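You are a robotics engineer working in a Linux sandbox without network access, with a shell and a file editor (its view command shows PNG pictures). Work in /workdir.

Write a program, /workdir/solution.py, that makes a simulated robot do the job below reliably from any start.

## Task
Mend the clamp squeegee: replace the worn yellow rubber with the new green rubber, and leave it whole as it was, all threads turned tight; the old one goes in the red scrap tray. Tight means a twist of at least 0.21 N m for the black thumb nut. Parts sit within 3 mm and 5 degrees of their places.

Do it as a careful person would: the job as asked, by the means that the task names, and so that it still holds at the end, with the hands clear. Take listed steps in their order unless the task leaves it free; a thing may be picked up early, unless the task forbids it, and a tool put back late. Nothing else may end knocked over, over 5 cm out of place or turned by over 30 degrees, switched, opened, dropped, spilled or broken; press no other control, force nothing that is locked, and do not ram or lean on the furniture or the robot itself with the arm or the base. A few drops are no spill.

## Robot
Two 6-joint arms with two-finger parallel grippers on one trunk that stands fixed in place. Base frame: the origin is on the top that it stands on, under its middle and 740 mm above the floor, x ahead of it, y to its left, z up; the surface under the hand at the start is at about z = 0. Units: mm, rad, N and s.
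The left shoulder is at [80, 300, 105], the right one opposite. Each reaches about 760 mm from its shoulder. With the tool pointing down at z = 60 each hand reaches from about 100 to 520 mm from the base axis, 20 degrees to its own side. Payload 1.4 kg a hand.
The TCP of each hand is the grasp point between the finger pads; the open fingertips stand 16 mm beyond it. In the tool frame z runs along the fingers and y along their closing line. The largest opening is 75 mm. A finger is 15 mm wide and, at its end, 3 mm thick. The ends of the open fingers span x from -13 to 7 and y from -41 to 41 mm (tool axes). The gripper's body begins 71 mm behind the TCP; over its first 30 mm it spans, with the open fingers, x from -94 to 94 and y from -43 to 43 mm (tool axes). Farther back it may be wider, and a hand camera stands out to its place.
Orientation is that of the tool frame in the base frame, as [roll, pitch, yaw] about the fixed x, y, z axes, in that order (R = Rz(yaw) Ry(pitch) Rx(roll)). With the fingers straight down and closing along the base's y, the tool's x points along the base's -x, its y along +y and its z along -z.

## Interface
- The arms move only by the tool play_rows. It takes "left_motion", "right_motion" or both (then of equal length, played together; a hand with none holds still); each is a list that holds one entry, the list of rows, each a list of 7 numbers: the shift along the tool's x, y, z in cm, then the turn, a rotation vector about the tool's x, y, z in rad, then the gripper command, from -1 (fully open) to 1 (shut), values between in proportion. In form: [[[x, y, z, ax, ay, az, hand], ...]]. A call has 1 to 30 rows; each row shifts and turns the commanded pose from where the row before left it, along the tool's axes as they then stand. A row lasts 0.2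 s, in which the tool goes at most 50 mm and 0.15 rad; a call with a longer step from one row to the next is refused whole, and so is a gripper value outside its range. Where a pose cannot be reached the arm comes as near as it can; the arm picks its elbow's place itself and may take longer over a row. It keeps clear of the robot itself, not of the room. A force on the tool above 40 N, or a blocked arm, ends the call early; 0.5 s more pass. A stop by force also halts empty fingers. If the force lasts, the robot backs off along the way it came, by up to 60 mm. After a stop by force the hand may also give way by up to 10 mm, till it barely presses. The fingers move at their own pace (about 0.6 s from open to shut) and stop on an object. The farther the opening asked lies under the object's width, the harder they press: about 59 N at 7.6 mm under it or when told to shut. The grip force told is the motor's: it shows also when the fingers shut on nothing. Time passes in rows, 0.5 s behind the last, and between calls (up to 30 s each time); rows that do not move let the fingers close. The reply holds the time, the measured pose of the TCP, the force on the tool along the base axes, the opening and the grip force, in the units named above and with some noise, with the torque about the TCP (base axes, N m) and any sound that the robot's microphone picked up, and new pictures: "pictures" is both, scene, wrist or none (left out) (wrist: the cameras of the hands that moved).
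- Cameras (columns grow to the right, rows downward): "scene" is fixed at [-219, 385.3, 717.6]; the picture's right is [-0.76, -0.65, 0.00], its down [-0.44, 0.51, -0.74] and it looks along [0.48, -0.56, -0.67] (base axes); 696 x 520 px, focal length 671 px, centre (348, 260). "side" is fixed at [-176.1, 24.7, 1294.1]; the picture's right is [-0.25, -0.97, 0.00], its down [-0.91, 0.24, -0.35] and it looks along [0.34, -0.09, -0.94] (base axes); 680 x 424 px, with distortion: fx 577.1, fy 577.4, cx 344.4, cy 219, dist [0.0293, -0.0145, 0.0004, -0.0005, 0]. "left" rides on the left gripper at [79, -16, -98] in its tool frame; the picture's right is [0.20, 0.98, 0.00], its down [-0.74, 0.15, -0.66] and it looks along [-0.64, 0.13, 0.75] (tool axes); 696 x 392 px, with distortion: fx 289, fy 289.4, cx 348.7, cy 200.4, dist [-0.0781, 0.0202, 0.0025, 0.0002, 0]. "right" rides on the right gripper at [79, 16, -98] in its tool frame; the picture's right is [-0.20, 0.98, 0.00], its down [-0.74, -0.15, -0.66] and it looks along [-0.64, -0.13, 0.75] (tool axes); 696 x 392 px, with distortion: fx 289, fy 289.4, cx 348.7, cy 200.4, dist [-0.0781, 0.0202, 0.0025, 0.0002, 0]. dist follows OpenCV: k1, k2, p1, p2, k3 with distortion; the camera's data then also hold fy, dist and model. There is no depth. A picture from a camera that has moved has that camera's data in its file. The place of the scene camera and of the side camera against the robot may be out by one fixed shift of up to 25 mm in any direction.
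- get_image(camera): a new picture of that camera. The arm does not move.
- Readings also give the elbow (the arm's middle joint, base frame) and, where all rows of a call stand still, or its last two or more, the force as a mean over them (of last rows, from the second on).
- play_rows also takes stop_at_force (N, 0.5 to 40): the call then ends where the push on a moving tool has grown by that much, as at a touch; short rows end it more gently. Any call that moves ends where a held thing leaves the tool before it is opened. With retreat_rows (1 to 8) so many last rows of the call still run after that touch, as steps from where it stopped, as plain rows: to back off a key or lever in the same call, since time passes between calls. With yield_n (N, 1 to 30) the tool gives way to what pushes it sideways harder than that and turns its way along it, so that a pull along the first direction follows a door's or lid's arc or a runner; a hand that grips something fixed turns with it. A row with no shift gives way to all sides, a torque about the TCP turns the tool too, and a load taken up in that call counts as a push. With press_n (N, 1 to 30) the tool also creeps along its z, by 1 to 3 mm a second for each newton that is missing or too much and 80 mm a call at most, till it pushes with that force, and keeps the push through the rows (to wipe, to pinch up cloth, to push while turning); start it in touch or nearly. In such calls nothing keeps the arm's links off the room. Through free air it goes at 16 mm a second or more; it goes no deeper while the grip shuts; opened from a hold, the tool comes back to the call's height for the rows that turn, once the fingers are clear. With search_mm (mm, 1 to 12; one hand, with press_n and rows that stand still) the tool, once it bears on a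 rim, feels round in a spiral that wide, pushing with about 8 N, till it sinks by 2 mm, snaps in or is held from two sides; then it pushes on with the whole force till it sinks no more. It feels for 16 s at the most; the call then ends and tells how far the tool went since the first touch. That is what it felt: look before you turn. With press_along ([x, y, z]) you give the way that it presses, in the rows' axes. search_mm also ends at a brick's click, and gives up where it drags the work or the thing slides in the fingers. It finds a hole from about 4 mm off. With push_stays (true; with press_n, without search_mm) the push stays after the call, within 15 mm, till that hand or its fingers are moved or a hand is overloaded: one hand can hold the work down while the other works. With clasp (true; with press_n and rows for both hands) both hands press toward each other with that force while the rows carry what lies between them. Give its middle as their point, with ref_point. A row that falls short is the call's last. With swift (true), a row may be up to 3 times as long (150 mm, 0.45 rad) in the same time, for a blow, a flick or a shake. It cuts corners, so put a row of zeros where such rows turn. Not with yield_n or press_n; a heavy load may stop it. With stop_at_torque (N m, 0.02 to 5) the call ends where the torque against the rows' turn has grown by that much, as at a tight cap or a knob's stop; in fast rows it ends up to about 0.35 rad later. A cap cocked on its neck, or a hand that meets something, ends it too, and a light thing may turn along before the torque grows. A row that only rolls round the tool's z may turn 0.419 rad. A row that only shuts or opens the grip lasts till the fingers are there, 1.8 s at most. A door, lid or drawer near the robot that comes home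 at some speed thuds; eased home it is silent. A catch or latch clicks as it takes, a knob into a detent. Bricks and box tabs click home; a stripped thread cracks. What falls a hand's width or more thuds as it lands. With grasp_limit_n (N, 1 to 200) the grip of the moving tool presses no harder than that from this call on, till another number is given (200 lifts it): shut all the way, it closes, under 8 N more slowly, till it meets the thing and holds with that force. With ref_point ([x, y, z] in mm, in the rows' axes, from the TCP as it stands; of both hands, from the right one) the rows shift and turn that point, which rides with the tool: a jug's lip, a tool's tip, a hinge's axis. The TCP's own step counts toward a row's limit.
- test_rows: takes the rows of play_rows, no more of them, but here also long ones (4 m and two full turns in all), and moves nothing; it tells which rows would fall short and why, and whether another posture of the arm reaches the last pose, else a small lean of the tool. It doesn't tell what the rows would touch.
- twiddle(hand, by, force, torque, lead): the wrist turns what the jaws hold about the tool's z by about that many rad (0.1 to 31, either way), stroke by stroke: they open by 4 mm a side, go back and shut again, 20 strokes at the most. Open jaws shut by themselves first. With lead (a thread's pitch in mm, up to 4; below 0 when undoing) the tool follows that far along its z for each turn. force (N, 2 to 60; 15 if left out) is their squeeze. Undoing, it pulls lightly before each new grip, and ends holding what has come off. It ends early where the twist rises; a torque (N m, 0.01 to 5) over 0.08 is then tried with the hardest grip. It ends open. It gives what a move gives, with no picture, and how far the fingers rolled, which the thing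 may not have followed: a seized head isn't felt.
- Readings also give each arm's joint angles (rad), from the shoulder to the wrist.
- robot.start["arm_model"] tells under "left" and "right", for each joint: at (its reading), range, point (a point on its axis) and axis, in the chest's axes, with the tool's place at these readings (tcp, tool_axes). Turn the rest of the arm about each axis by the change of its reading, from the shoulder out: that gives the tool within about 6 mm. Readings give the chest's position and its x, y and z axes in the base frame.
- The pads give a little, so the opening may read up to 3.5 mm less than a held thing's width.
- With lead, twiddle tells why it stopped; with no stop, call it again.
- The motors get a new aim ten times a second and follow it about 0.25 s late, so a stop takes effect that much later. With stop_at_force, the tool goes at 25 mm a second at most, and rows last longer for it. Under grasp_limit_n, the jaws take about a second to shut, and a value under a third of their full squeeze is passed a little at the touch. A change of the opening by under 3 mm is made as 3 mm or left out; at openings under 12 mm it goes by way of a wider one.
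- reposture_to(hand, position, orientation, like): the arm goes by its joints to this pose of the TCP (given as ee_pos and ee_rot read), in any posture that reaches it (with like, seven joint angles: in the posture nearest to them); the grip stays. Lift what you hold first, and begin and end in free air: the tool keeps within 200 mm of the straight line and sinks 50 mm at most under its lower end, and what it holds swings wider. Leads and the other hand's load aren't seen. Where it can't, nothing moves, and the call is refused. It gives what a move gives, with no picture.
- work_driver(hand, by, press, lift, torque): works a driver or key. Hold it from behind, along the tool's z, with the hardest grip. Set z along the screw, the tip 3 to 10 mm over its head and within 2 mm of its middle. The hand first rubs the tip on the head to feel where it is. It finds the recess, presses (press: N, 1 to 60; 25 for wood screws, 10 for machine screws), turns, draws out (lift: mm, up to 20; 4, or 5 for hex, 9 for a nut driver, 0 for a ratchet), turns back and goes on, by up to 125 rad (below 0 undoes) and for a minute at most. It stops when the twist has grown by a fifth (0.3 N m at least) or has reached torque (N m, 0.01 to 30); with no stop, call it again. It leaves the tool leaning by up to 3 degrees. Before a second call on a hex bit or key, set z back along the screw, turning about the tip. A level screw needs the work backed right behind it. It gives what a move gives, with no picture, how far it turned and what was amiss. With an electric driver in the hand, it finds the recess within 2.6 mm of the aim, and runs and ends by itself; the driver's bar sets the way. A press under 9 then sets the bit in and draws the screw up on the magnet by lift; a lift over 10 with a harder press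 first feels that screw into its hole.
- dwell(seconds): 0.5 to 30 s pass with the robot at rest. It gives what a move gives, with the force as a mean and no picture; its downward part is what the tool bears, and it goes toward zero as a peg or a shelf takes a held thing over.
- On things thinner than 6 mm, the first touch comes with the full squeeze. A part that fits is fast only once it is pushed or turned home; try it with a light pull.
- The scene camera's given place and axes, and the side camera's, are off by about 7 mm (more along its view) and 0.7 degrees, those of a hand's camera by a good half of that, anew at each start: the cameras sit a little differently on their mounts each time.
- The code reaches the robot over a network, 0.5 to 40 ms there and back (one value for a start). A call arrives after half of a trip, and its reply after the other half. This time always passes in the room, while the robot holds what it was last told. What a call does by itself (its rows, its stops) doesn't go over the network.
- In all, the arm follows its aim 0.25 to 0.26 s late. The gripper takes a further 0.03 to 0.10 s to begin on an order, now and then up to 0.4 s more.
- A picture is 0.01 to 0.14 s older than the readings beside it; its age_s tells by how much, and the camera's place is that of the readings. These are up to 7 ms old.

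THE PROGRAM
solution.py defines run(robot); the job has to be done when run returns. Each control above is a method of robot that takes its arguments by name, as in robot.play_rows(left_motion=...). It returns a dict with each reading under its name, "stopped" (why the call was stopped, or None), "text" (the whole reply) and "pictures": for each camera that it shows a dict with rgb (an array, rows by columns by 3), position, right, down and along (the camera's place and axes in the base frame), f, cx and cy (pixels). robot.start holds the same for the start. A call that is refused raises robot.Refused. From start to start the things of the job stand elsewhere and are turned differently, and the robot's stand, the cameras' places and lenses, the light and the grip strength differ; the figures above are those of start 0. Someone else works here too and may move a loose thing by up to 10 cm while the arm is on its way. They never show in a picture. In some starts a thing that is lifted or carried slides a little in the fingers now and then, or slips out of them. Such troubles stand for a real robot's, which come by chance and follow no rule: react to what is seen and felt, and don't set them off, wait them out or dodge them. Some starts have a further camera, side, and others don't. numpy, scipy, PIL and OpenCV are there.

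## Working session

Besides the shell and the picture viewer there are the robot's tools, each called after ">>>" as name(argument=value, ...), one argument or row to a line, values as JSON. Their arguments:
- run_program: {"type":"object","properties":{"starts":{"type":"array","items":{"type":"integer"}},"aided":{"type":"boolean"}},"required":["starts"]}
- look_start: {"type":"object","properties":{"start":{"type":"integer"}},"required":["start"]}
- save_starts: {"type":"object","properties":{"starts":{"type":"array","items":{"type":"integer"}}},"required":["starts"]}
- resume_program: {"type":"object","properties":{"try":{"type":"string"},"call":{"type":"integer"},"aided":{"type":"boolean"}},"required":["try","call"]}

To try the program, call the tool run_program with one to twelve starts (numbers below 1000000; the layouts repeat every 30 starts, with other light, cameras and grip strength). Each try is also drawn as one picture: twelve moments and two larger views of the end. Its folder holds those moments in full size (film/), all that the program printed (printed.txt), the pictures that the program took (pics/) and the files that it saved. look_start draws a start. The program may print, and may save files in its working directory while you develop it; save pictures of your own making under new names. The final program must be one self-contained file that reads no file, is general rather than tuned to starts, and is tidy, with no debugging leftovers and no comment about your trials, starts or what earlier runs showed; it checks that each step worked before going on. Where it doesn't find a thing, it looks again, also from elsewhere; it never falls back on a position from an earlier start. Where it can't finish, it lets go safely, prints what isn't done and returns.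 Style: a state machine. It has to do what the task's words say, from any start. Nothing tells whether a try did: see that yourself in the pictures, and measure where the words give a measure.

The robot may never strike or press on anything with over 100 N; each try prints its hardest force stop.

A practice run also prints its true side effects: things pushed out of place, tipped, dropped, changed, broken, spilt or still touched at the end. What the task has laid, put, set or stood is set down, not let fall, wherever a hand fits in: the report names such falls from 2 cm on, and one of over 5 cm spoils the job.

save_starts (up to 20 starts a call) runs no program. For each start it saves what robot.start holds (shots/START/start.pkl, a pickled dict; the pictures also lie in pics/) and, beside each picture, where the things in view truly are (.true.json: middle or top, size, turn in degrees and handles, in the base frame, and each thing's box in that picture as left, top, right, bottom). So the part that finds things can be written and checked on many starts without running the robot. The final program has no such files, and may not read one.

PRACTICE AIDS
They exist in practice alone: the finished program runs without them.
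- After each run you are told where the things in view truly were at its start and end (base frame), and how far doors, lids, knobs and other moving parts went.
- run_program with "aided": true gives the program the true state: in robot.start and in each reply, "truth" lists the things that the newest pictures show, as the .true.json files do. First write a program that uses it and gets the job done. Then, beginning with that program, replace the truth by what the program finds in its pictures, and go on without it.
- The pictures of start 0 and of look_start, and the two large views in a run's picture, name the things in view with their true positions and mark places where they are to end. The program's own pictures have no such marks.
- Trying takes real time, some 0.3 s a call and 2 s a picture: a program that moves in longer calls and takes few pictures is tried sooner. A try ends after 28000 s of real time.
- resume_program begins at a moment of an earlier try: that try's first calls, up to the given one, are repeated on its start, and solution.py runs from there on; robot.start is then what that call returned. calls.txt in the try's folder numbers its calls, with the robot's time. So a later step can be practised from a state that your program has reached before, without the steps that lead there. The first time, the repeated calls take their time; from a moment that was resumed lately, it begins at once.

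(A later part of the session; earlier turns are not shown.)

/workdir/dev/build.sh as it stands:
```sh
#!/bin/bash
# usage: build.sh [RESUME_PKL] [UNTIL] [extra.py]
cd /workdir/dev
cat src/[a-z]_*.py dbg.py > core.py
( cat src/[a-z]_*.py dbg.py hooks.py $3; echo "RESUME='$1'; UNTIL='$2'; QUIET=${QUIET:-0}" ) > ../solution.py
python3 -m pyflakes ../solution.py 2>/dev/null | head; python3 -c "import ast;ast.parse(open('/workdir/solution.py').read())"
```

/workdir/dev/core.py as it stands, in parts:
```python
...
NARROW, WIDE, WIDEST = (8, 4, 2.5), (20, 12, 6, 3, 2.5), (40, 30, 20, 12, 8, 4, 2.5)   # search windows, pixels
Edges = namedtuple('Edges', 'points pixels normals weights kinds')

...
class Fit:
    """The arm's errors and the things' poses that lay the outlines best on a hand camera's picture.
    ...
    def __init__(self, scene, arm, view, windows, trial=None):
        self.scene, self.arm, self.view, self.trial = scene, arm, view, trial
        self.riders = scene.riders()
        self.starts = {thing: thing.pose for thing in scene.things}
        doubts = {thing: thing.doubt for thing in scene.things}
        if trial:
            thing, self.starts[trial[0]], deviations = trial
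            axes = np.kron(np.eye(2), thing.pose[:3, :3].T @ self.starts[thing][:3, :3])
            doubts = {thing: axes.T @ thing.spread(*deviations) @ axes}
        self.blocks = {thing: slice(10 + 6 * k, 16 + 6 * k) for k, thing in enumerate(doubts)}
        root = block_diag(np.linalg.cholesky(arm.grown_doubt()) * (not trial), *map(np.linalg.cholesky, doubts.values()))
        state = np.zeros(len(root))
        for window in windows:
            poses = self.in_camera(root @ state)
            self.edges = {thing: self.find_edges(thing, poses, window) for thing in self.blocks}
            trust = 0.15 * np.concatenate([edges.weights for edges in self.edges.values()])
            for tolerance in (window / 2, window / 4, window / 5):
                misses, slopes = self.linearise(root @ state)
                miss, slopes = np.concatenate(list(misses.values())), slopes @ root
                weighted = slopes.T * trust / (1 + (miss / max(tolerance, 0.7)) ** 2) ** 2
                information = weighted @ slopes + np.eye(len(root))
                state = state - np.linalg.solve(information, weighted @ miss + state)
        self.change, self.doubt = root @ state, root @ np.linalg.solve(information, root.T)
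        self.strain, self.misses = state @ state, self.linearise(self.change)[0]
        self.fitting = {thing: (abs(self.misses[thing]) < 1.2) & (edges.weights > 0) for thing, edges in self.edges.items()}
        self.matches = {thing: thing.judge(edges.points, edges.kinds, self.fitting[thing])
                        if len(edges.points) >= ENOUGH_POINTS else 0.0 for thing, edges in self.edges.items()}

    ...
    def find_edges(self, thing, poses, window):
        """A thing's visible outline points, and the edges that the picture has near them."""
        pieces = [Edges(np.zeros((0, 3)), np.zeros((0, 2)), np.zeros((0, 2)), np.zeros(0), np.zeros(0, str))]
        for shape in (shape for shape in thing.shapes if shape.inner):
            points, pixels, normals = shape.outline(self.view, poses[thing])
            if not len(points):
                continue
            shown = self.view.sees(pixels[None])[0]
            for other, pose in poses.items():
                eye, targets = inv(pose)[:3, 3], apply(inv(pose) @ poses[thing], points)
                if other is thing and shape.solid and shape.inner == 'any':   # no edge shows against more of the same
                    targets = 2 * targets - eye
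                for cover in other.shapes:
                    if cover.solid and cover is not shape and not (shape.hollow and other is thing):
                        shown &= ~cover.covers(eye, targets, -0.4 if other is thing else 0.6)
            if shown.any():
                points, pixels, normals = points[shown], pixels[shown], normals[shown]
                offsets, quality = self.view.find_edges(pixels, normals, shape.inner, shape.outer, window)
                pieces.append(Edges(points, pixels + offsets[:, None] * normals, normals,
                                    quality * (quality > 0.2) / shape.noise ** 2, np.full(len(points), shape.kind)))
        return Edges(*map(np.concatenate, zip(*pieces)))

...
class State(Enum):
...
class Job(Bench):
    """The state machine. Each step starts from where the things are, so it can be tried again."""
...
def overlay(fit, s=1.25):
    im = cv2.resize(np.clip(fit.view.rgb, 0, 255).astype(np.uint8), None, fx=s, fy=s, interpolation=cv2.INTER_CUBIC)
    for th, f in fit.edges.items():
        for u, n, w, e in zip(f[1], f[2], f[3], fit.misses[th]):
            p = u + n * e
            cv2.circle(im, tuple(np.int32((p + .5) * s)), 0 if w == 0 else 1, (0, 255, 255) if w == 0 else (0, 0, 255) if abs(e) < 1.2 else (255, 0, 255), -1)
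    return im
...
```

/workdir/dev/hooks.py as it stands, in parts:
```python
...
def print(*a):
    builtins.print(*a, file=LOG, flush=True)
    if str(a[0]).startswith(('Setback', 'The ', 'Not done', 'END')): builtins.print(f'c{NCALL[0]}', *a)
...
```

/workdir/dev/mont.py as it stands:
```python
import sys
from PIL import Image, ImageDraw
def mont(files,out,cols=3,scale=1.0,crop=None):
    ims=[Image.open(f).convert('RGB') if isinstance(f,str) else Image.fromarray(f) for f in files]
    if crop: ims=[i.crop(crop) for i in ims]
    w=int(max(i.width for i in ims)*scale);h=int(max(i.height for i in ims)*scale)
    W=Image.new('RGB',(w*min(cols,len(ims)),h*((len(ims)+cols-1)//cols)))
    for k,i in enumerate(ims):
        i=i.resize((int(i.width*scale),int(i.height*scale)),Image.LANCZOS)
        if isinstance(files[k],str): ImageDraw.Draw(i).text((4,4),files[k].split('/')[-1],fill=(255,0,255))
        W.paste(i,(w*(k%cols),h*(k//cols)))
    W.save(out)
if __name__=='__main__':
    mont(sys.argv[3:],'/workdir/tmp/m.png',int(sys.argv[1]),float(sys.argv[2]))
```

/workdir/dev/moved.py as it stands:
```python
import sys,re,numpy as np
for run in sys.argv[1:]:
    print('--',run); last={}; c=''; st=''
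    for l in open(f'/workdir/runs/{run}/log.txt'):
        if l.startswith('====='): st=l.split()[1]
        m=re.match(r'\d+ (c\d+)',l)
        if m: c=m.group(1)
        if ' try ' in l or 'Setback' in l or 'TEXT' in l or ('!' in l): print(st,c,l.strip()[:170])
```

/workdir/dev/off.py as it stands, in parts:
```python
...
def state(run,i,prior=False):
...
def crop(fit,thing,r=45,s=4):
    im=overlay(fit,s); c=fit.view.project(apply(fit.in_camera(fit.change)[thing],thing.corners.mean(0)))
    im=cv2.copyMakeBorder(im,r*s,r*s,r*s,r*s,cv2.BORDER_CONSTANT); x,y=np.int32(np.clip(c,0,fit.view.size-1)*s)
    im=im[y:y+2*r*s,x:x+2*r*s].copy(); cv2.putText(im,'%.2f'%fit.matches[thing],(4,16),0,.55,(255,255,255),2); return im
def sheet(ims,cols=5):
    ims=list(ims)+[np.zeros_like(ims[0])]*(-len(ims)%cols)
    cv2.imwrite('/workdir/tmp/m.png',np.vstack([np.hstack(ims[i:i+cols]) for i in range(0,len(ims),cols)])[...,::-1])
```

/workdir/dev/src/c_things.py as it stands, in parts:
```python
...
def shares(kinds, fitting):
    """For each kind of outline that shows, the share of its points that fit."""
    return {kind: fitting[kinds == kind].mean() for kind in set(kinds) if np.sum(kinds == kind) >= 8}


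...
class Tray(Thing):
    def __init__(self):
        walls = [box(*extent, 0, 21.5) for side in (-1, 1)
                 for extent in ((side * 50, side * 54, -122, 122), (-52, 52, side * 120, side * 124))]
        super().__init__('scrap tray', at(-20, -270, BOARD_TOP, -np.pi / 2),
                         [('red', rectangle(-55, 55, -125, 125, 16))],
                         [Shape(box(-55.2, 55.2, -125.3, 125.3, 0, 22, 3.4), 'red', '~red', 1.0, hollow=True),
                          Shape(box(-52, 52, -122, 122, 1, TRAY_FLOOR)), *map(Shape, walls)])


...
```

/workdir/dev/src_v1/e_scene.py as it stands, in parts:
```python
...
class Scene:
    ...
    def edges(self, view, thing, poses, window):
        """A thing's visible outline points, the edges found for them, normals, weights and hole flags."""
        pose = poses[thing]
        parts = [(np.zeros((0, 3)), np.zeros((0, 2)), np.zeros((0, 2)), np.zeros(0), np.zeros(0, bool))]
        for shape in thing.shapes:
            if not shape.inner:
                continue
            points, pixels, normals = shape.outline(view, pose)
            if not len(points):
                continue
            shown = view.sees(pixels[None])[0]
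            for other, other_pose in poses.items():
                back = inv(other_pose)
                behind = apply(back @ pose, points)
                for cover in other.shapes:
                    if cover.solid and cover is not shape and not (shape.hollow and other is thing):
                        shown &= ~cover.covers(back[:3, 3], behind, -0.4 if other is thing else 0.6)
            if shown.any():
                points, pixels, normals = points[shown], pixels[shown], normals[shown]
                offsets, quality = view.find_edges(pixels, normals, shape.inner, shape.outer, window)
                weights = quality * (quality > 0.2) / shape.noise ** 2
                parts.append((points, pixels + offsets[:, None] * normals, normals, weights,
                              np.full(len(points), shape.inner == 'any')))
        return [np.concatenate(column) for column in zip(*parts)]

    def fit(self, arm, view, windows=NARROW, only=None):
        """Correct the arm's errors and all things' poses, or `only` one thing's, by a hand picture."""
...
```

```bash
cd /workdir/dev && python3 - <<'E'
p='src/e_scene.py'; s=open(p).read()
s=s.replace("'points pixels normals weights kinds'","'points pixels normals weights noise kinds'")
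s=s.replace("""        self.fitting = {thing: (abs(self.misses[thing]) < 1.2) & (edges.weights > 0) for thing, edges in self.edges.items()}""",
"""        self.fitting = {thing: (abs(self.misses[thing]) < 0.5 + 1.5 * edges.noise) & (edges.weights > 0)
                        for thing, edges in self.edges.items()}""")
s=s.replace("""        pieces = [Edges(np.zeros((0, 3)), np.zeros((0, 2)), np.zeros((0, 2)), np.zeros(0), np.zeros(0, str))]""",
"""        pieces = [Edges(np.zeros((0, 3)), np.zeros((0, 2)), np.zeros((0, 2)), [], [], np.zeros(0, str))]""")
s=s.replace("""                pieces.append(Edges(points, pixels + offsets[:, None] * normals, normals,
                                    quality * (quality > 0.2) / shape.noise ** 2, np.full(len(points), shape.kind)))""",
"""                weights = quality * (quality > 0.2) / shape.noise ** 2
                pieces.append(Edges(points, pixels + offsets[:, None] * normals, normals, weights,
                                    [shape.noise] * len(points), [shape.kind] * len(points)))""")
open(p,'w').write(s)
p='src/c_things.py'; s=open(p).read()
s=s.replace("'red', '~red', 1.0, hollow=True","'red', '~red', 1.4, hollow=True")
open(p,'w').write(s)
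p='dbg.py'; s=open(p).read()
s=s.replace("for u, n, w, e in zip(f[1], f[2], f[3], fit.misses[th]):","for u, n, w, e, ok in zip(f[1], f[2], f[3], fit.misses[th], fit.fitting[th]):").replace("if abs(e) < 1.2 else","if ok else")
open(p,'w').write(s)
E
./build.sh; cat > conv.py <<'E'
import pickle,sys
class Stub: pass
class U(pickle.Unpickler):
    def find_class(s,m,n):
        if m.startswith(('numpy','builtins','copyreg','collections')): return super().find_class(m,n)
        U.mod=m
        return (lambda v:v) if n=='State' else Stub
old,n,start=U(open(sys.argv[1],'rb')).load()
import types
m=types.ModuleType(U.mod); sys.modules[U.mod]=m; exec(open('core.py').read(),m.__dict__)
R=Stub(); R.start=start
J=m.Job(R); J.robot=None
for A in J.arms:
    B=getattr(old,A.side); A.robot=None
    for k in 'errors doubt lag unsure opening joints command plan rest mount width reply'.split(): setattr(A,k,getattr(B,k))
    A.sighted_at=A.joints
for t in J.things:
    t.pose=[o for o in old.things if o.name==t.name][0].pose
J.state=m.State[sys.argv[2]]
pickle.dump((J,n,start),open(sys.argv[3],'wb')); print(U.mod,n)
E
python3 conv.py ../runs/013_start4/cp_196_GIVE_UP.pkl SCRAP_OLD /workdir/dev/flip.pkl && ./build.sh /workdir/dev/flip.pkl TIGHTEN_LEFT_NUT; sed -n 194,199p ../runs/013_start4/calls.txt | cut -c1-150
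```

```text
194 452.7 s play_rows
195 456.4 s play_rows
196 459.8 s play_rows
197 463.9 s play_rows
198 467.5 s play_rows
199 470.4 s play_rowsTraceback (most recent call last):
  File "/workdir/dev/conv.py", line 18, in <module>
    t.pose=[o for o in old.things if o.name==t.name][0].pose
                       ^^^^^^^^^^
AttributeError: 'Stub' object has no attribute 'things'
```

>>> resume_program(
  try="013_start4",
  call=196,
  aided=true,
)

```text
start 4: the program crashed; ended at 460 s after 0 calls; force stops 0; side effects: none; picture: runs/016_start4/film.png
truly, at the start (base frame, mm): new green rubber middle [326.0, 153.0, 22.0], turned 0.0 degrees; clamp bar middle [345.0, -173.0, 32.0], turned -90.0 degrees; black thumb nut middle [345.0, -113.0, 46.0], turned -90.0 degrees; black thumb nut middle [344.0, -233.0, 46.0], turned -90.0 degrees; worn yellow rubber middle [335.0, -173.0, 21.0], turned -90.0 degrees; red scrap tray top [324.0, -442.0, 13.0], turned 0.0 degrees; squeegee handle middle [382.0, -173.0, 28.0], turned -90.0 degrees; squeegee board middle [325.0, -172.0, 9.0], turned -90.0 degrees; red scrap tray middle [324.0, -442.0, 20.0], turned 0.0 degrees; squeegee leaflet middle [599.0, -234.0, 133.0], turned -88.0 degrees
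truly, at the end (base frame, mm): new green rubber middle [326.0, 152.0, 22.0], turned 0.0 degrees; clamp bar middle [324.0, -338.0, 15.0], turned 179.0 degrees; black thumb nut middle [260.0, -67.0, 17.0], turned 91.0 degrees; black thumb nut middle [274.0, -219.0, 17.0], turned -68.0 degrees; worn yellow rubber middle [334.0, -174.0, 22.0], turned -90.0 degrees; red scrap tray top [324.0, -443.0, 13.0], turned 0.0 degrees; squeegee board middle [325.0, -173.0, 9.0], turned -90.0 degrees; squeegee handle middle [381.0, -174.0, 28.0], turned -90.0 degrees; squeegee leaflet middle [599.0, -234.0, 133.0], turned -88.0 degrees; red scrap tray middle [324.0, -443.0, 20.0], turned 0.0 degrees
Traceback (most recent call last):
  File "solution.py", line 1633, in run
    else: job = Job(robot)
                ~~~^^^^^^^
  File "solution.py", line 1246, in __init__
    super().__init__(robot)
    ~~~~~~~~~~~~~~~~^^^^^^^
  File "solution.py", line 946, in __init__
    self.arms = self.right, self.left = Arm(robot, 'right'), Arm(robot, 'left')
                                                             ~~~^^^^^^^^^^^^^^^
  File "solution.py", line 538, in __init__
    self.mount = inv(self.chain.forward(self.joints)) @ View(start['pictures'][side]).told_pose
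                                                             ~~~~~~~~~~~~~~~~~^^^^^^
KeyError: 'left'
```

```bash
cd /workdir/dev && sed -i 's/for o in old.things if/for o in [old.board,old.handle,old.tray,old.old,old.new,old.bar,*old.nuts] if/' conv.py && python3 conv.py ../runs/013_start4/cp_196_GIVE_UP.pkl SCRAP_OLD /workdir/dev/flip.pkl && ./build.sh /workdir/dev/flip.pkl TIGHTEN_LEFT_NUT; tail -1 ../solution.py
```

```text
<run_path> 196
RESUME='/workdir/dev/flip.pkl'; UNTIL='TIGHTEN_LEFT_NUT'; QUIET=0
```

>>> resume_program(
  try="013_start4",
  call=196,
  aided=true,
)

```text
start 4: the program ran to its end; ended at 817 s after 105 calls; force stops 0; side effects: none; picture: runs/017_start4/film.png
truly, at the start (base frame, mm): new green rubber middle [326.0, 153.0, 22.0], turned 0.0 degrees; clamp bar middle [345.0, -173.0, 32.0], turned -90.0 degrees; black thumb nut middle [345.0, -113.0, 46.0], turned -90.0 degrees; black thumb nut middle [344.0, -233.0, 46.0], turned -90.0 degrees; worn yellow rubber middle [335.0, -173.0, 21.0], turned -90.0 degrees; red scrap tray top [324.0, -442.0, 13.0], turned 0.0 degrees; squeegee handle middle [382.0, -173.0, 28.0], turned -90.0 degrees; squeegee board middle [325.0, -172.0, 9.0], turned -90.0 degrees; red scrap tray middle [324.0, -442.0, 20.0], turned 0.0 degrees; squeegee leaflet middle [599.0, -234.0, 133.0], turned -88.0 degrees
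truly, at the end (base frame, mm): new green rubber middle [335.0, -173.0, 22.0], turned -90.0 degrees; clamp bar middle [345.0, -173.0, 32.0], turned -90.0 degrees; black thumb nut middle [344.0, -114.0, 51.0], turned 153.0 degrees; black thumb nut middle [344.0, -234.0, 51.0], turned -166.0 degrees; worn yellow rubber middle [320.0, -442.0, 18.0], turned 180.0 degrees; red scrap tray top [324.0, -443.0, 13.0], turned 0.0 degrees; squeegee board middle [325.0, -173.0, 9.0], turned -90.0 degrees; squeegee handle middle [381.0, -174.0, 28.0], turned -90.0 degrees; squeegee leaflet middle [599.0, -234.0, 133.0], turned -88.0 degrees; red scrap tray middle [324.0, -443.0, 20.0], turned 0.0 degrees
```

```bash
cd /workdir/runs && python3 ../dev/moved.py 017_start4; awk '/START_LEFT_NUT call/,/TIGHTEN_LEFT_NUT call/' 017_start4/log.txt | sed 's/ T .*\(blac([^)]*) blac([^)]*)\).*/ T \1/' | grep -v "^  #" | cut -c1-170 | head -90
```

```text
-- 017_start4
SCRAP_OLD c198 #1 (-7.9 -7.4 81.1 | -0.5 0.6 90.1) B:1.00 H:0.99 old:0.72 n0:1.00 n1:0.00! s4
SCRAP_OLD c199 #2 (-10.9 -5.0 55.1 | 0.3 -0.1 90.1) B:1.00 H:0.93 old:0.57 n0:1.00 n1:0.00! s1
SCRAP_OLD c200 #3 (-9.5 -5.2 33.6 | 0.0 0.2 90.1) B:1.00 H:1.00 old:0.58 n0:1.00 n1:0.00! s1
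SCRAP_OLD c201 #4 (-9.7 -5.2 33.7 | 0.1 0.3 90.1) B:0.99 H:0.98 old:0.64 n0:1.00 n1:0.00! s1 load(0.1 -0.5 17.4 | -0.1 -0.1 0.1) in(-0.2 -0.2 0.3 | 0.2 -0.2 0.0) H(0.2 -0.4 0.0 | -0.0 0
SCRAP_OLD c202 #5 (-8.6 -4.9 69.1 | 0.1 0.3 90.1) B:1.00 H:0.93 old:0.56 n0:1.00 n1:0.00! s1 load(1.4 0.1 52.8 | -0.2 -0.0 0.1) in(-0.0 0.1 0.2 | 0.2 -0.2 -0.0) H(0.3 -0.3 0.0 | -0.0 0.
SCRAP_OLD c202 #6 RISES [ 0.05 -0.13] B:1.00 H:0.95 old:0.56 n0:1.00 n1:0.00!
FIT_NEW c208 #11 (-71.1 8.7 124.8 | -0.6 0.2 31.9) B:0.99 H:0.97 T:0.98 new:1.00 bar:0.90 n0:1.00 n1:0.00! s18
FIT_NEW c208 #12 try n1:0.87 (-84.7 107.5 25.2 | upside 180)
START_LEFT_NUT c271 #68 try n1:0.64 (-61.2 5.2 22.9 | -0.0 90.0 -171.2)
START_LEFT_NUT c272 #70 try n1:0.82 (-70.1 -1.2 22.9 | 0.0 90.0 89.3)
START_LEFT_NUT c276 #75 try n1:0.81 (-70.5 -0.8 23.1 | 0.1 87.3 88.8)
===== START_LEFT_NUT call 254
656 c255 r pick/travel (-85.5 108.4 78.4 | -4.2 19.5 73.5) d (0.8 1.2 -0.0 | -0.0 0.0 0.0) F [-0.6 -0.1  0.5] Mz -0.01 w 42.6 0.0  
     T blac(-85 106 17 y181 t180) blac(-1 -61 51 y-76 t0)
661 c256 r pick/align (-84.8 106.3 45.4 | -2.1 25.1 73.0) d (-1.0 -0.1 -1.0 | 0.1 0.2 0.1) F [-0.1  0.2  0.7] Mz 0.01 w 42.6 0.0  
     T blac(-85 106 17 y181 t180) blac(-1 -61 51 y-76 t0)
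665 c257 r pick/align (-84.3 109.1 28.4 | -1.2 27.1 72.4) d (-0.7 0.3 4.3 | 0.1 -0.9 -0.2) F [-0.2  1.1  1.7] Mz -0.02 w 42.6 0.0  
     T blac(-85 106 17 y181 t180) blac(-1 -61 51 y-76 t0)
668 c258 r pick/align (-84.5 109.1 28.1 | -1.1 27.3 72.7) d (-0.3 0.4 4.1 | 0.1 -0.9 -0.1) F [-0.2  0.9  1.6] Mz 0.0 w 42.6 0.2  
     T blac(-85 106 17 y181 t180) blac(-1 -61 51 y-76 t0)
672 c259 r pick/align (-84.8 109.3 28.1 | -1.1 27.3 72.5) d (-0.3 0.9 4.2 | 0.2 -1.0 -0.2) F [1.  1.7 4.3] Mz -0.05 w 42.6 0.1  
     T blac(-85 106 17 y181 t180) blac(-1 -61 51 y-76 t0)
676 c260 r pick/align (-84.8 109.2 28.1 | -1.1 27.5 72.8) d (-0.3 0.7 4.2 | 0.0 -0.9 -0.1) F [0.5 1.3 3.7] Mz -0.03 w 42.6 0.4  
     T blac(-85 106 17 y181 t180) blac(-1 -61 51 y-76 t0)
679 c261 r pick/align (-84.9 109.5 28.1 | -1.1 27.4 72.8) d (-0.0 0.9 4.3 | 0.0 -0.9 -0.0) F [0.  2.2 5.3] Mz -0.1 w 42.6 0.2  
     T blac(-85 106 17 y181 t180) blac(-1 -61 51 y-76 t0)
681 c262 r fetch/pick (-86.3 109.0 27.5 | -0.7 27.6 72.7) d (-0.3 2.0 2.1 | 0.4 -0.5 -0.0) F [-0.7  1.3  3.6] Mz -0.03 w 26.3 51.3  
     T blac(-87 107 17 y179 t180) blac(-1 -61 51 y-76 t0)
684 c263 r carry/lift (-85.7 104.3 28.6 | -1.2 28.5 73.5) d (-0.1 0.0 -6.8 | -0.1 1.6 0.6) F [1.  0.4 0.4] Mz -0.01 w 26.3 51.1  
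     T blac(-86 102 17 y180 t179) blac(-1 -61 51 y-76 t0)
688 c264 r carry/lift (-84.3 103.1 31.7 | -1.6 28.1 73.8) d (0.3 -0.9 -9.8 | -0.2 2.3 0.8) F [0.1 1.  0.3] Mz -0.01 w 26.3 50.9  
     T blac(-85 101 21 y180 t179) blac(-1 -61 51 y-76 t0)
695 c265 r park/carry (-70.3 3.5 71.4 | 0.2 -47.5 86.6) d (-3.0 -0.3 -1.8 | -0.2 0.4 -0.4) F [0.1 0.  0.9] Mz 0.0 w 26.3 51.1  
     T blac(-72 13 67 y227 t105) blac(-1 -61 51 y-76 t0)
699 c266 r park/set_down (-70.4 3.3 35.7 | -0.0 -47.6 86.9) d (-0.7 -0.1 0.5 | -0.1 0.2 -0.1) F [ 0.1 -0.3 -0.3] Mz 0.01 w 26.3 50.8  
701 c267 r park/set_down (-70.2 3.7 29.2 | -0.2 -47.7 87.0) d (2.1 -0.3 2.6 | -0.2 0.1 -0.0) F [-0.5 -0.3  1. ] Mz 0.03 w 26.3 50.8  
     T blac(-71 11 24 y227 t104) blac(-1 -61 51 y-76 t0)
704 c268 r set_down/release (-70.7 3.0 25.8 | -0.2 -47.8 86.9) d (-0.2 0.0 0.9 | -0.3 0.0 -0.1) F [-0.1 -0.2  1. ] Mz -0.02 w 43.3 0.0  
708 c269 r release/travel (-69.5 4.6 81.3 | -0.1 0.2 87.2) d (0.8 -1.1 1.3 | -0.1 0.2 0.1) F [-0.7 -0.9 -0.6] Mz 0.02 w 43.3 0.1  
     T blac(-71 7 23 y268 t90) blac(-1 -61 51 y-76 t0)
711 c270 r find/travel (-70.3 3.6 123.8 | 0.3 0.3 30.3) d (-0.5 -0.5 -1.2 | 0.3 0.3 -0.3) F [-0.6  0.   0. ] Mz -0.02 w 75.0 0.1  
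     T blac(-71 7 23 y268 t90) blac(-1 -61 51 y-76 t0)
719 c271 r find/travel (-45.9 -0.5 126.4 | 0.2 -0.1 28.9) d (-1.1 -0.0 1.4 | 0.2 -0.1 0.3) F [-0.3  0.1 -0.5] Mz 0.0 w 75.0 0.0  
     T blac(-71 7 23 y268 t90) blac(-1 -61 51 y-76 t0)
729 c272 r find/travel (-109.9 59.3 135.0 | -0.2 -0.0 57.4) d (-0.5 -0.5 -0.0 | -0.2 -0.0 0.1) F [-0.2  0.3  0.3] Mz -0.02 w 75.0 0.1  
     T blac(-71 7 23 y268 t90) blac(-1 -61 51 y-76 t0)
738 c273 r pick/travel (-70.0 9.8 80.5 | -0.1 32.1 89.4) d (-0.8 0.0 0.1 | -0.2 0.0 0.1) F [0.7 0.7 0.5] Mz -0.02 w 43.0 0.0  
     T blac(-71 7 23 y268 t90) blac(-1 -61 51 y-76 t0)
742 c274 r pick/align (-70.0 11.6 54.4 | -0.1 32.1 88.8) d (0.4 -0.1 0.8 | 0.0 0.0 -0.2) F [ 0.7 -1.3  0.5] Mz 0.01 w 43.0 0.1  
     T blac(-71 7 23 y268 t90) blac(-1 -61 51 y-76 t0)
746 c275 r pick/align (-70.3 10.8 31.6 | 0.0 32.1 88.9) d (-0.1 0.2 -0.6 | 0.0 0.1 0.1) F [-0.3  0.1 -0.9] Mz 0.01 w 43.0 0.0  
     T blac(-71 7 23 y268 t90) blac(-1 -61 51 y-76 t0)
748 c276 r fetch/pick (-70.2 10.4 31.8 | -0.1 32.3 89.1) d (-0.2 0.1 0.0 | -0.2 0.2 0.0) F [-0.  -0.2 -0. ] Mz -0.01 w 26.3 50.8  
     T blac(-71 7 23 y268 t90) blac(-1 -61 51 y-76 t0)
752 c277 r carry/lift (-68.6 11.5 39.0 | -0.3 31.8 88.8) d (1.0 -1.3 0.7 | -0.4 -0.3 -0.2) F [-0.5 -0.3  0.1] Mz 0.02 w 26.3 51.2  
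     T blac(-69 9 30 y269 t90) blac(-1 -61 51 y-76 t0)
757 c278 r park/carry (-70.1 6.7 68.0 | -0.2 -47.2 87.0) d (-0.3 -0.0 0.5 | -0.3 0.3 0.0) F [ 0.3  0.  -0.9] Mz 0.01 w 26.3 51.0  
     T blac(-72 15 65 y-17 t10) blac(-1 -61 51 y-76 t0)
759 c279 r park/set_down (-71.1 7.0 28.1 | 1.2 -47.3 86.2) d (-1.1 1.1 -0.2 | 0.3 -0.1 -1.0) F [-0.8  0.   0.2] Mz 0.01 w 26.3 51.1  
761 c280 r park/set_down (-71.3 7.5 23.9 | 1.2 -47.6 86.1) d (3.5 1.3 3.5 | 0.2 -0.3 -1.1) F [-2.4 -4.1  7.6] Mz -0.03 w 26.3 50.8  
     T blac(-71 14 20 y-17 t10) blac(-1 -61 51 y-76 t0)
762 c281 r set_down/release (-66.1 8.5 23.8 | 0.0 -48.2 86.6) d (4.7 -3.4 2.0 | -0.3 -0.9 -0.2) F [-0.8 -0.9  4.1] Mz -0.02 w 43.3 0.1  
766 c282 r release/travel (-68.8 7.8 79.7 | 0.3 -0.2 86.8) d (0.9 -0.7 -0.3 | 0.3 -0.2 -0.1) F [-0.8 -0.9 -0.6] Mz 0.01 w 43.3 0.1  
     T blac(-72 12 17 y-17 t0) blac(-1 -61 51 y-76 t0)
769 c283 r pick/travel (-74.0 9.3 80.7 | -0.1 0.2 38.6) d (-1.3 -1.2 0.7 | -0.1 0.2 0.1) F [-0.2 -0.1 -1.2] Mz 0.01 w 43.3 0.1  
     T blac(-72 12 17 y-17 t0) blac(-1 -61 51 y-76 t0)
773 c284 r pick/align (-74.0 11.7 49.3 | 0.2 -0.1 38.9) d (0.6 1.0 -0.2 | 0.2 -0.1 0.4) F [-0.4  0.   0.1] Mz 0.02 w 43.3 0.0  
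     T blac(-72 12 17 y-17 t0) blac(-1 -61 51 y-76 t0)
776 c285 r pick/align (-75.1 10.5 27.2 | 0.1 0.2 38.4) d (-0.9 0.7 -0.3 | 0.1 0.2 -0.1) F [ 0.1 -0.5  0. ] Mz -0.01 w 43.3 0.1  
     T blac(-72 12 17 y-17 t0) blac(-1 -61 51 y-76 t0)
780 c286 r pick/align (-72.7 9.6 27.9 | -0.2 0.0 38.3) d (0.4 -1.5 0.4 | -0.2 0.0 -0.2) F [ 0.  -0.5 -0.7] Mz -0.01 w 43.3 0.1  
     T blac(-72 12 17 y-17 t0) blac(-1 -61 51 y-76 t0)
783 c287 r pick/align (-74.2 10.2 27.4 | 0.1 -0.0 38.6) d (-0.5 -0.2 -0.1 | 0.1 -0.0 0.0) F [ 0.   0.4 -0.1] Mz -0.02 w 43.3 0.1  
     T blac(-72 12 17 y-17 t0) blac(-1 -61 51 y-76 t0)
784 c288 r pick_to_fit/pick (-74.5 10.5 27.6 | 0.1 0.1 38.7) d (-0.5 -0.2 0.0 | 0.1 0.1 0.0) F [-0.3 -0.   0.1] Mz -0.01 w 26.8 50.9  
     T blac(-72 12 17 y-17 t0) blac(-1 -61 51 y-76 t0)
786 c289 r carry/lift (-74.4 10.6 36.2 | 0.1 -0.2 38.6) d (-0.4 -0.1 0.5 | 0.1 -0.1 0.0) F [-0.2 -0.2 -1.3] Mz -0.03 w 26.8 50.9  
     T blac(-72 12 25 y-17 t0) blac(-1 -61 51 y-76 t0)
789 c290 r start_nut/carry (-2.1 59.0 73.2 | 0.4 -0.3 32.5) d (1.9 0.3 -0.4 | 0.2 -0.1 -0.2) F [-0.3  0.6 -0.5] Mz 0.01 w 26.8 50.9  
     T blac(1 60 63 y-23 t0) blac(-1 -61 51 y-76 t0)
793 c291 r start_nut (2.1 56.5 69.2 | 0.5 -0.3 127.5) d (-0.0 0.1 -1.3 | 0.3 -0.1 0.2) F [ 1.   1.4 -0.2] Mz 0.01 w 26.8 50.6  
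796 c292 r start_nut/align (1.6 56.2 67.9 | 0.4 -0.2 127.6) d (0.0 0.8 -0.6 | 0.2 0.0 0.3) F [0.  0.5 0.6] Mz 0.01 w 26.8 51.0  
     T blac(-1 58 57 y72 t0) blac(-1 -61 51 y-76 t0)
799 c293 r start_nut/align (1.9 55.6 69.5 | 0.1 -0.2 127.1) d (-0.6 0.8 1.0 | -0.0 0.2 -0.2) F [0.5 0.1 0.1] Mz 0.01 w 26.8 50.9  
     T blac(-1 58 59 y71 t0) blac(-1 -61 51 y-76 t0)
802 c294 r start_nut/align (1.5 55.5 68.5 | 0.3 -0.2 127.3) d (-0.5 1.0 0.1 | 0.2 0.3 0.0) F [-0.2 -0.1  0.1] Mz -0.01 w 26.8 51.3  
     T blac(-1 58 58 y71 t0) blac(-1 -61 51 y-76 t0)
806 c295 r start_nut/align (2.2 56.8 68.9 | -0.2 -0.6 127.2) d (0.1 -0.3 0.5 | -0.1 0.0 -0.0) F [-0.3 -0.9 -0.2] Mz -0.05 w 26.8 51.1  
     T blac(-1 59 58 y71 t1) blac(-1 -61 51 y-76 t0)
808 c296 r start_nut (1.9 56.8 62.1 | -0.1 -0.7 127.3) d (0.3 0.1 3.8 | -0.1 -0.1 -0.0) F [ 0.3 -0.3  5.2] Mz -0.04 w 26.8 51.0  
812 c297 r start_nut/turn_nut (-1.7 61.8 60.9 | 0.1 -1.2 -61.9) d (1.4 -0.3 3.0 | 0.2 -0.6 -0.1) F [1.8 1.4 1.8] Mz -0.01 w 26.7 51.2  
     T blac(-1 59 51 y243 t0) blac(-1 -61 51 y-76 t0)
814 c298 r start_nut/comes_off (-2.7 62.6 64.3 | 0.0 -1.0 -61.7) d (1.9 -0.9 -6.0 | -0.1 -0.7 -0.1) F [ 0.1  0.5 -5.8] Mz 0.03 w 26.7 50.8  
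815 c299 r start_nut/comes_off (-2.3 63.0 61.9 | 0.0 -0.7 -61.8) d (1.8 -0.3 -0.3 | -0.1 -0.4 -0.2) F [-0.1  0.5  3. ] Mz -0.03 w 26.7 51.1  
816 c300 r start_nut/release (-2.3 63.0 61.9 | 0.0 -0.7 -61.8) d (1.8 -0.3 -0.3 | -0.1 -0.4 -0.2) F [-0.2  0.3  0.9] Mz 0.02 w 42.6 0.1  
817 c301 r release/travel (-3.0 63.4 81.8 | 0.2 0.2 -61.9) d (1.1 -0.8 1.8 | 0.2 0.2 -0.3) F [-0.2 -0.6 -0.4] Mz 0.02 w 42.6 0.0  
     T blac(-1 59 51 y243 t0) blac(-1 -61 51 y-76 t0)
===== TIGHTEN_LEFT_NUT call 301
```

View /workdir/runs/017_start4/film.png

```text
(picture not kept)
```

```bash
cd /workdir/dev && grep "^  #\(5[5-9]\|6[0-9]\|7[0-9]\) " ../runs/017_start4/log.txt | cut -c1-150; cat > t_s.py <<'E'
from off import *
ims=[];r='017_start4'
P=state(r,74)[0].nuts[1].pose
for i in (65,66,67,69,71,72,73,74):
    J,A,v=state(r,i); nut=J.nuts[1]
    if not nut.holder: nut.pose=state(r,73)[0].nuts[1].pose
    f=Fit(J,A,v,NARROW,(nut,nut.pose,(2,1,1,3))); ims.append(crop(f,nut,40,4)); e=f.edges[nut]
    print(i,{str(k):(round(float(x),2),int((e.kinds==k).sum())) for k,x in shares(e.kinds,f.fitting[nut]).items()})
sheet(ims,4)
E
python3 t_s.py
```

```text
  #55 (-84.8 109.4 28.3 | -1.2 27.3 72.4) B:1.00 H:0.96 new:1.00 bar:1.00 n1:0.52 s2 
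  #56 (-84.7 109.3 28.3 | -1.1 27.3 72.6) B:0.99 H:0.96 new:0.93 bar:1.00 n1:0.50 s1 
  #57 (-84.8 109.2 28.2 | -1.1 27.4 72.6) B:1.00 H:0.94 new:0.93 bar:1.00 n1:0.48 s1 
  #58 (-84.7 109.3 28.2 | -1.2 27.4 72.7) B:0.99 H:0.94 new:0.92 bar:1.00 n1:0.58 s0 
  #59 (-84.8 109.1 28.0 | -1.0 27.6 72.8) B:1.00 H:0.92 new:0.92 bar:1.00 n1:0.43 s3 
  #60 (-86.6 108.7 27.6 | -0.6 27.7 72.6) B:0.99 H:0.94 new:0.92 bar:1.00 n1:0.39 s3 load(-87.0 106.3 26.0 | upside 180) in(-4.9 -0.3 15.9 | upside 15
  #61 (-85.1 104.2 28.1 | -1.3 28.4 73.4) B:1.00 H:0.91 new:1.00 bar:1.00 n1:0.46 s4 load(-85.6 101.9 26.5 | upside 179) in(-4.8 -0.2 15.9 | upside 15
  #62 (-84.1 103.3 31.7 | -1.6 27.9 73.8) B:1.00 H:0.95 new:0.92 bar:1.00 n1:0.39 s6 load(-84.6 101.0 30.1 | upside 179) in(-4.9 -0.1 16.0 | upside 15
  #63 (-70.7 4.7 72.7 | 0.0 -47.5 87.0) B:0.79 H:0.10 new:1.00 bar:0.90 n0:0.84 n1:0.04 s4 load(-70.6 5.6 70.0 | 99.5 33.2 159.6) in(-4.9 -0.1 16.0 | 
  #64 (-70.4 3.3 28.6 | -0.2 -47.7 87.0) B:0.93 new:0.70 n0:0.00 n1:0.00 s3 load(-70.2 4.3 25.9 | 99.2 33.5 159.1) in(-4.9 -0.1 16.0 | upside 152) H(0
  #65 (-69.3 2.7 81.6 | -0.1 0.2 86.9) B:1.00 H:0.92 new:0.70 bar:0.70 n0:0.95 n1:0.22 s6 
  #66 (-71.5 5.2 123.7 | 0.0 0.2 30.8) B:0.99 H:0.96 T:1.00 new:0.90 bar:0.98 n0:0.97 n1:0.43 s7 
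  #67 (-45.7 -0.2 126.6 | 0.3 -0.3 28.8) B:0.96 H:0.92 T:0.92 new:0.98 bar:0.98 n0:0.99 n1:0.42 s3 
  #68 try n1:0.64 (-61.2 5.2 22.9 | -0.0 90.0 -171.2)
  #69 (-109.4 58.1 134.0 | -0.3 0.3 57.1) B:0.99 H:0.90 new:1.00 bar:0.95 n0:0.94 n1:0.50 s7 
  #70 try n1:0.82 (-70.1 -1.2 22.9 | 0.0 90.0 89.3)
  #71 (-69.2 9.4 80.3 | -0.2 31.8 88.8) B:1.00 H:0.96 new:0.93 bar:0.93 n0:1.00 n1:0.50 s7 
  #72 (-70.1 11.8 54.0 | -0.1 32.2 89.0) B:1.00 H:0.96 new:0.70 bar:0.70 n0:1.00 n1:0.50 s3 
  #73 (-70.2 10.3 31.5 | 0.1 32.2 89.0) B:0.99 H:0.96 new:0.70 bar:0.70 n0:0.90 n1:0.50 s1 
  #74 (-70.1 10.1 31.6 | -0.0 32.3 89.0) B:1.00 H:0.95 new:0.70 bar:0.70 n0:0.91 n1:0.48 s1 load(-70.4 -0.4 23.1 | 0.1 89.9 88.9) in(-7.9 0.2 5.7 | 0.
  #75 try n1:0.81 (-70.5 -0.8 23.1 | 0.1 87.3 88.8)
  #76 (-68.8 11.5 39.0 | -0.3 32.0 88.9) B:1.00 H:0.94 new:0.70 bar:0.70 n0:0.93 n1:0.86 s1 load(-69.2 0.7 30.5 | -0.4 86.8 88.6) in(-8.2 0.3 5.6 | 0.
  #77 (-70.9 8.4 70.2 | -0.3 -47.6 87.6) B:0.85 H:0.07 new:1.00 bar:0.85 n0:0.75 n1:0.80 s6 load(-70.9 14.6 58.0 | -0.1 7.1 87.5) in(-8.4 0.3 5.7 | 0.
  #78 (-70.8 6.9 24.0 | 1.2 -47.6 85.9) B:0.85 new:0.70 n0:0.00 n1:0.79 s1 load(-71.0 12.9 11.8 | 1.1 6.8 86.5) in(-8.5 0.4 5.8 | 0.1 54.4 0.0) H(-0.1
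  #79 (-68.3 7.3 79.7 | 0.2 -0.1 86.8) B:0.98 H:0.89 new:0.70 bar:0.70 n0:0.91 n1:1.00 s1 
65 {'hole': (0.57, 23), 'side': (0.96, 53), 'hub': (1.0, 8)}
66 {'hole': (0.48, 23), 'side': (0.88, 41), 'hub': (1.0, 13)}
67 {'hole': (0.5, 24), 'side': (0.89, 44), 'hub': (1.0, 13)}
69 {'hole': (0.5, 22), 'side': (0.85, 41), 'hub': (0.88, 16)}
71 {'hole': (0.48, 23), 'side': (0.91, 45), 'hub': (1.0, 13)}
72 {'hole': (0.5, 24), 'side': (0.9, 50), 'hub': (1.0, 14)}
73 {'hole': (0.5, 24), 'side': (0.61, 56), 'hub': (1.0, 13)}
74 {'hole': (0.5, 24), 'side': (0.61, 33), 'hub': (0.93, 14)}
```

View /workdir/tmp/m.png

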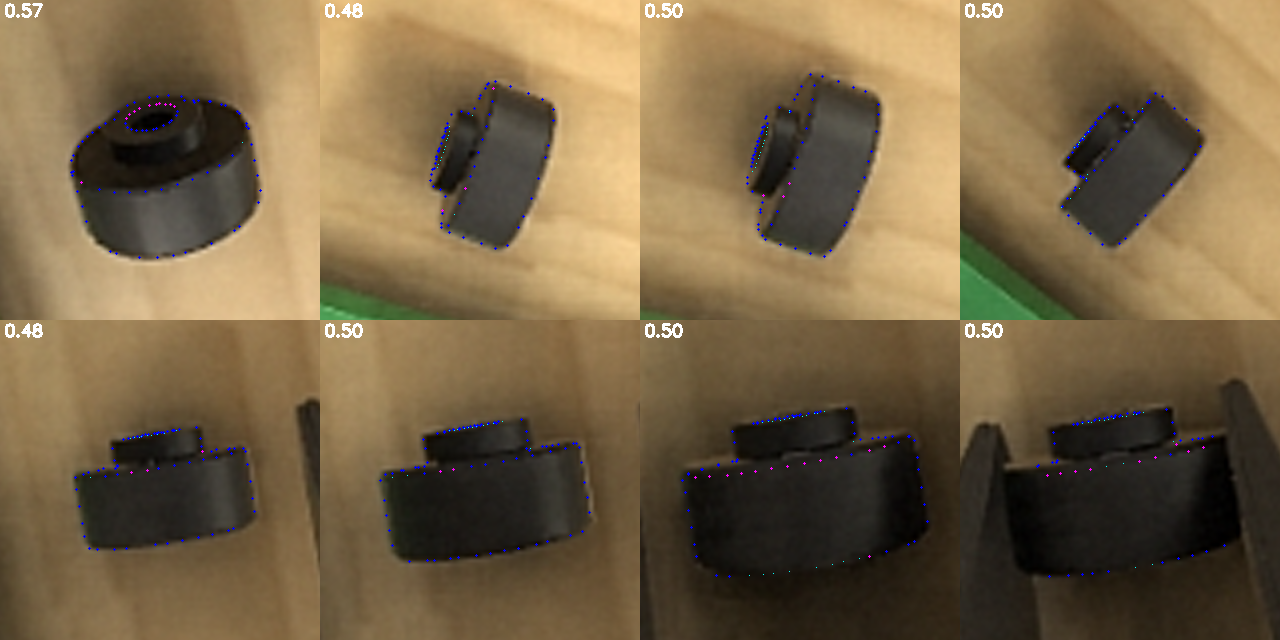

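```bash
cd /workdir/dev && cat > t_s.py <<'E'
from off import *
ims=[];r='017_start4'
for i in (53,54,55,59,60,62,63,64):
    J,A,v=state(r,i); nut=J.nuts[1]
    f=Fit(J,A,v,(2.5,),(nut,nut.pose,(.2,.1,.1,3))); ims.append(np.uint8(255*(crop(f,nut,40,4)/255)**.6)); e=f.edges[nut]
    print(i,{str(k):(round(float(x),2),int((e.kinds==k).sum())) for k,x in shares(e.kinds,f.fitting[nut]).items()})
sheet(ims,4)
a=cv2.imread('/workdir/tmp/m.png'); b=np.hstack([cv2.resize(cv2.imread(f'/workdir/runs/{r}/fit/{i:03d}.jpg'),(640,360)) for i in (63,64)]); cv2.imwrite('/workdir/tmp/m.png',np.vstack([a,b]))
E
python3 t_s.py
```

```text
53 {'hole': (0.71, 24), 'side': (1.0, 68)}
54 {'hole': (0.46, 24), 'side': (0.97, 80)}
55 {'hole': (0.54, 24), 'side': (0.84, 91)}
59 {'hole': (0.43, 23), 'side': (0.85, 91)}
60 {'hole': (0.48, 23), 'side': (0.83, 58)}
62 {'hole': (0.43, 23), 'side': (0.78, 58)}
63 {'hole': (0.17, 23), 'side': (0.88, 58)}
64 {'hole': (0.0, 23), 'side': (0.72, 58)}
```

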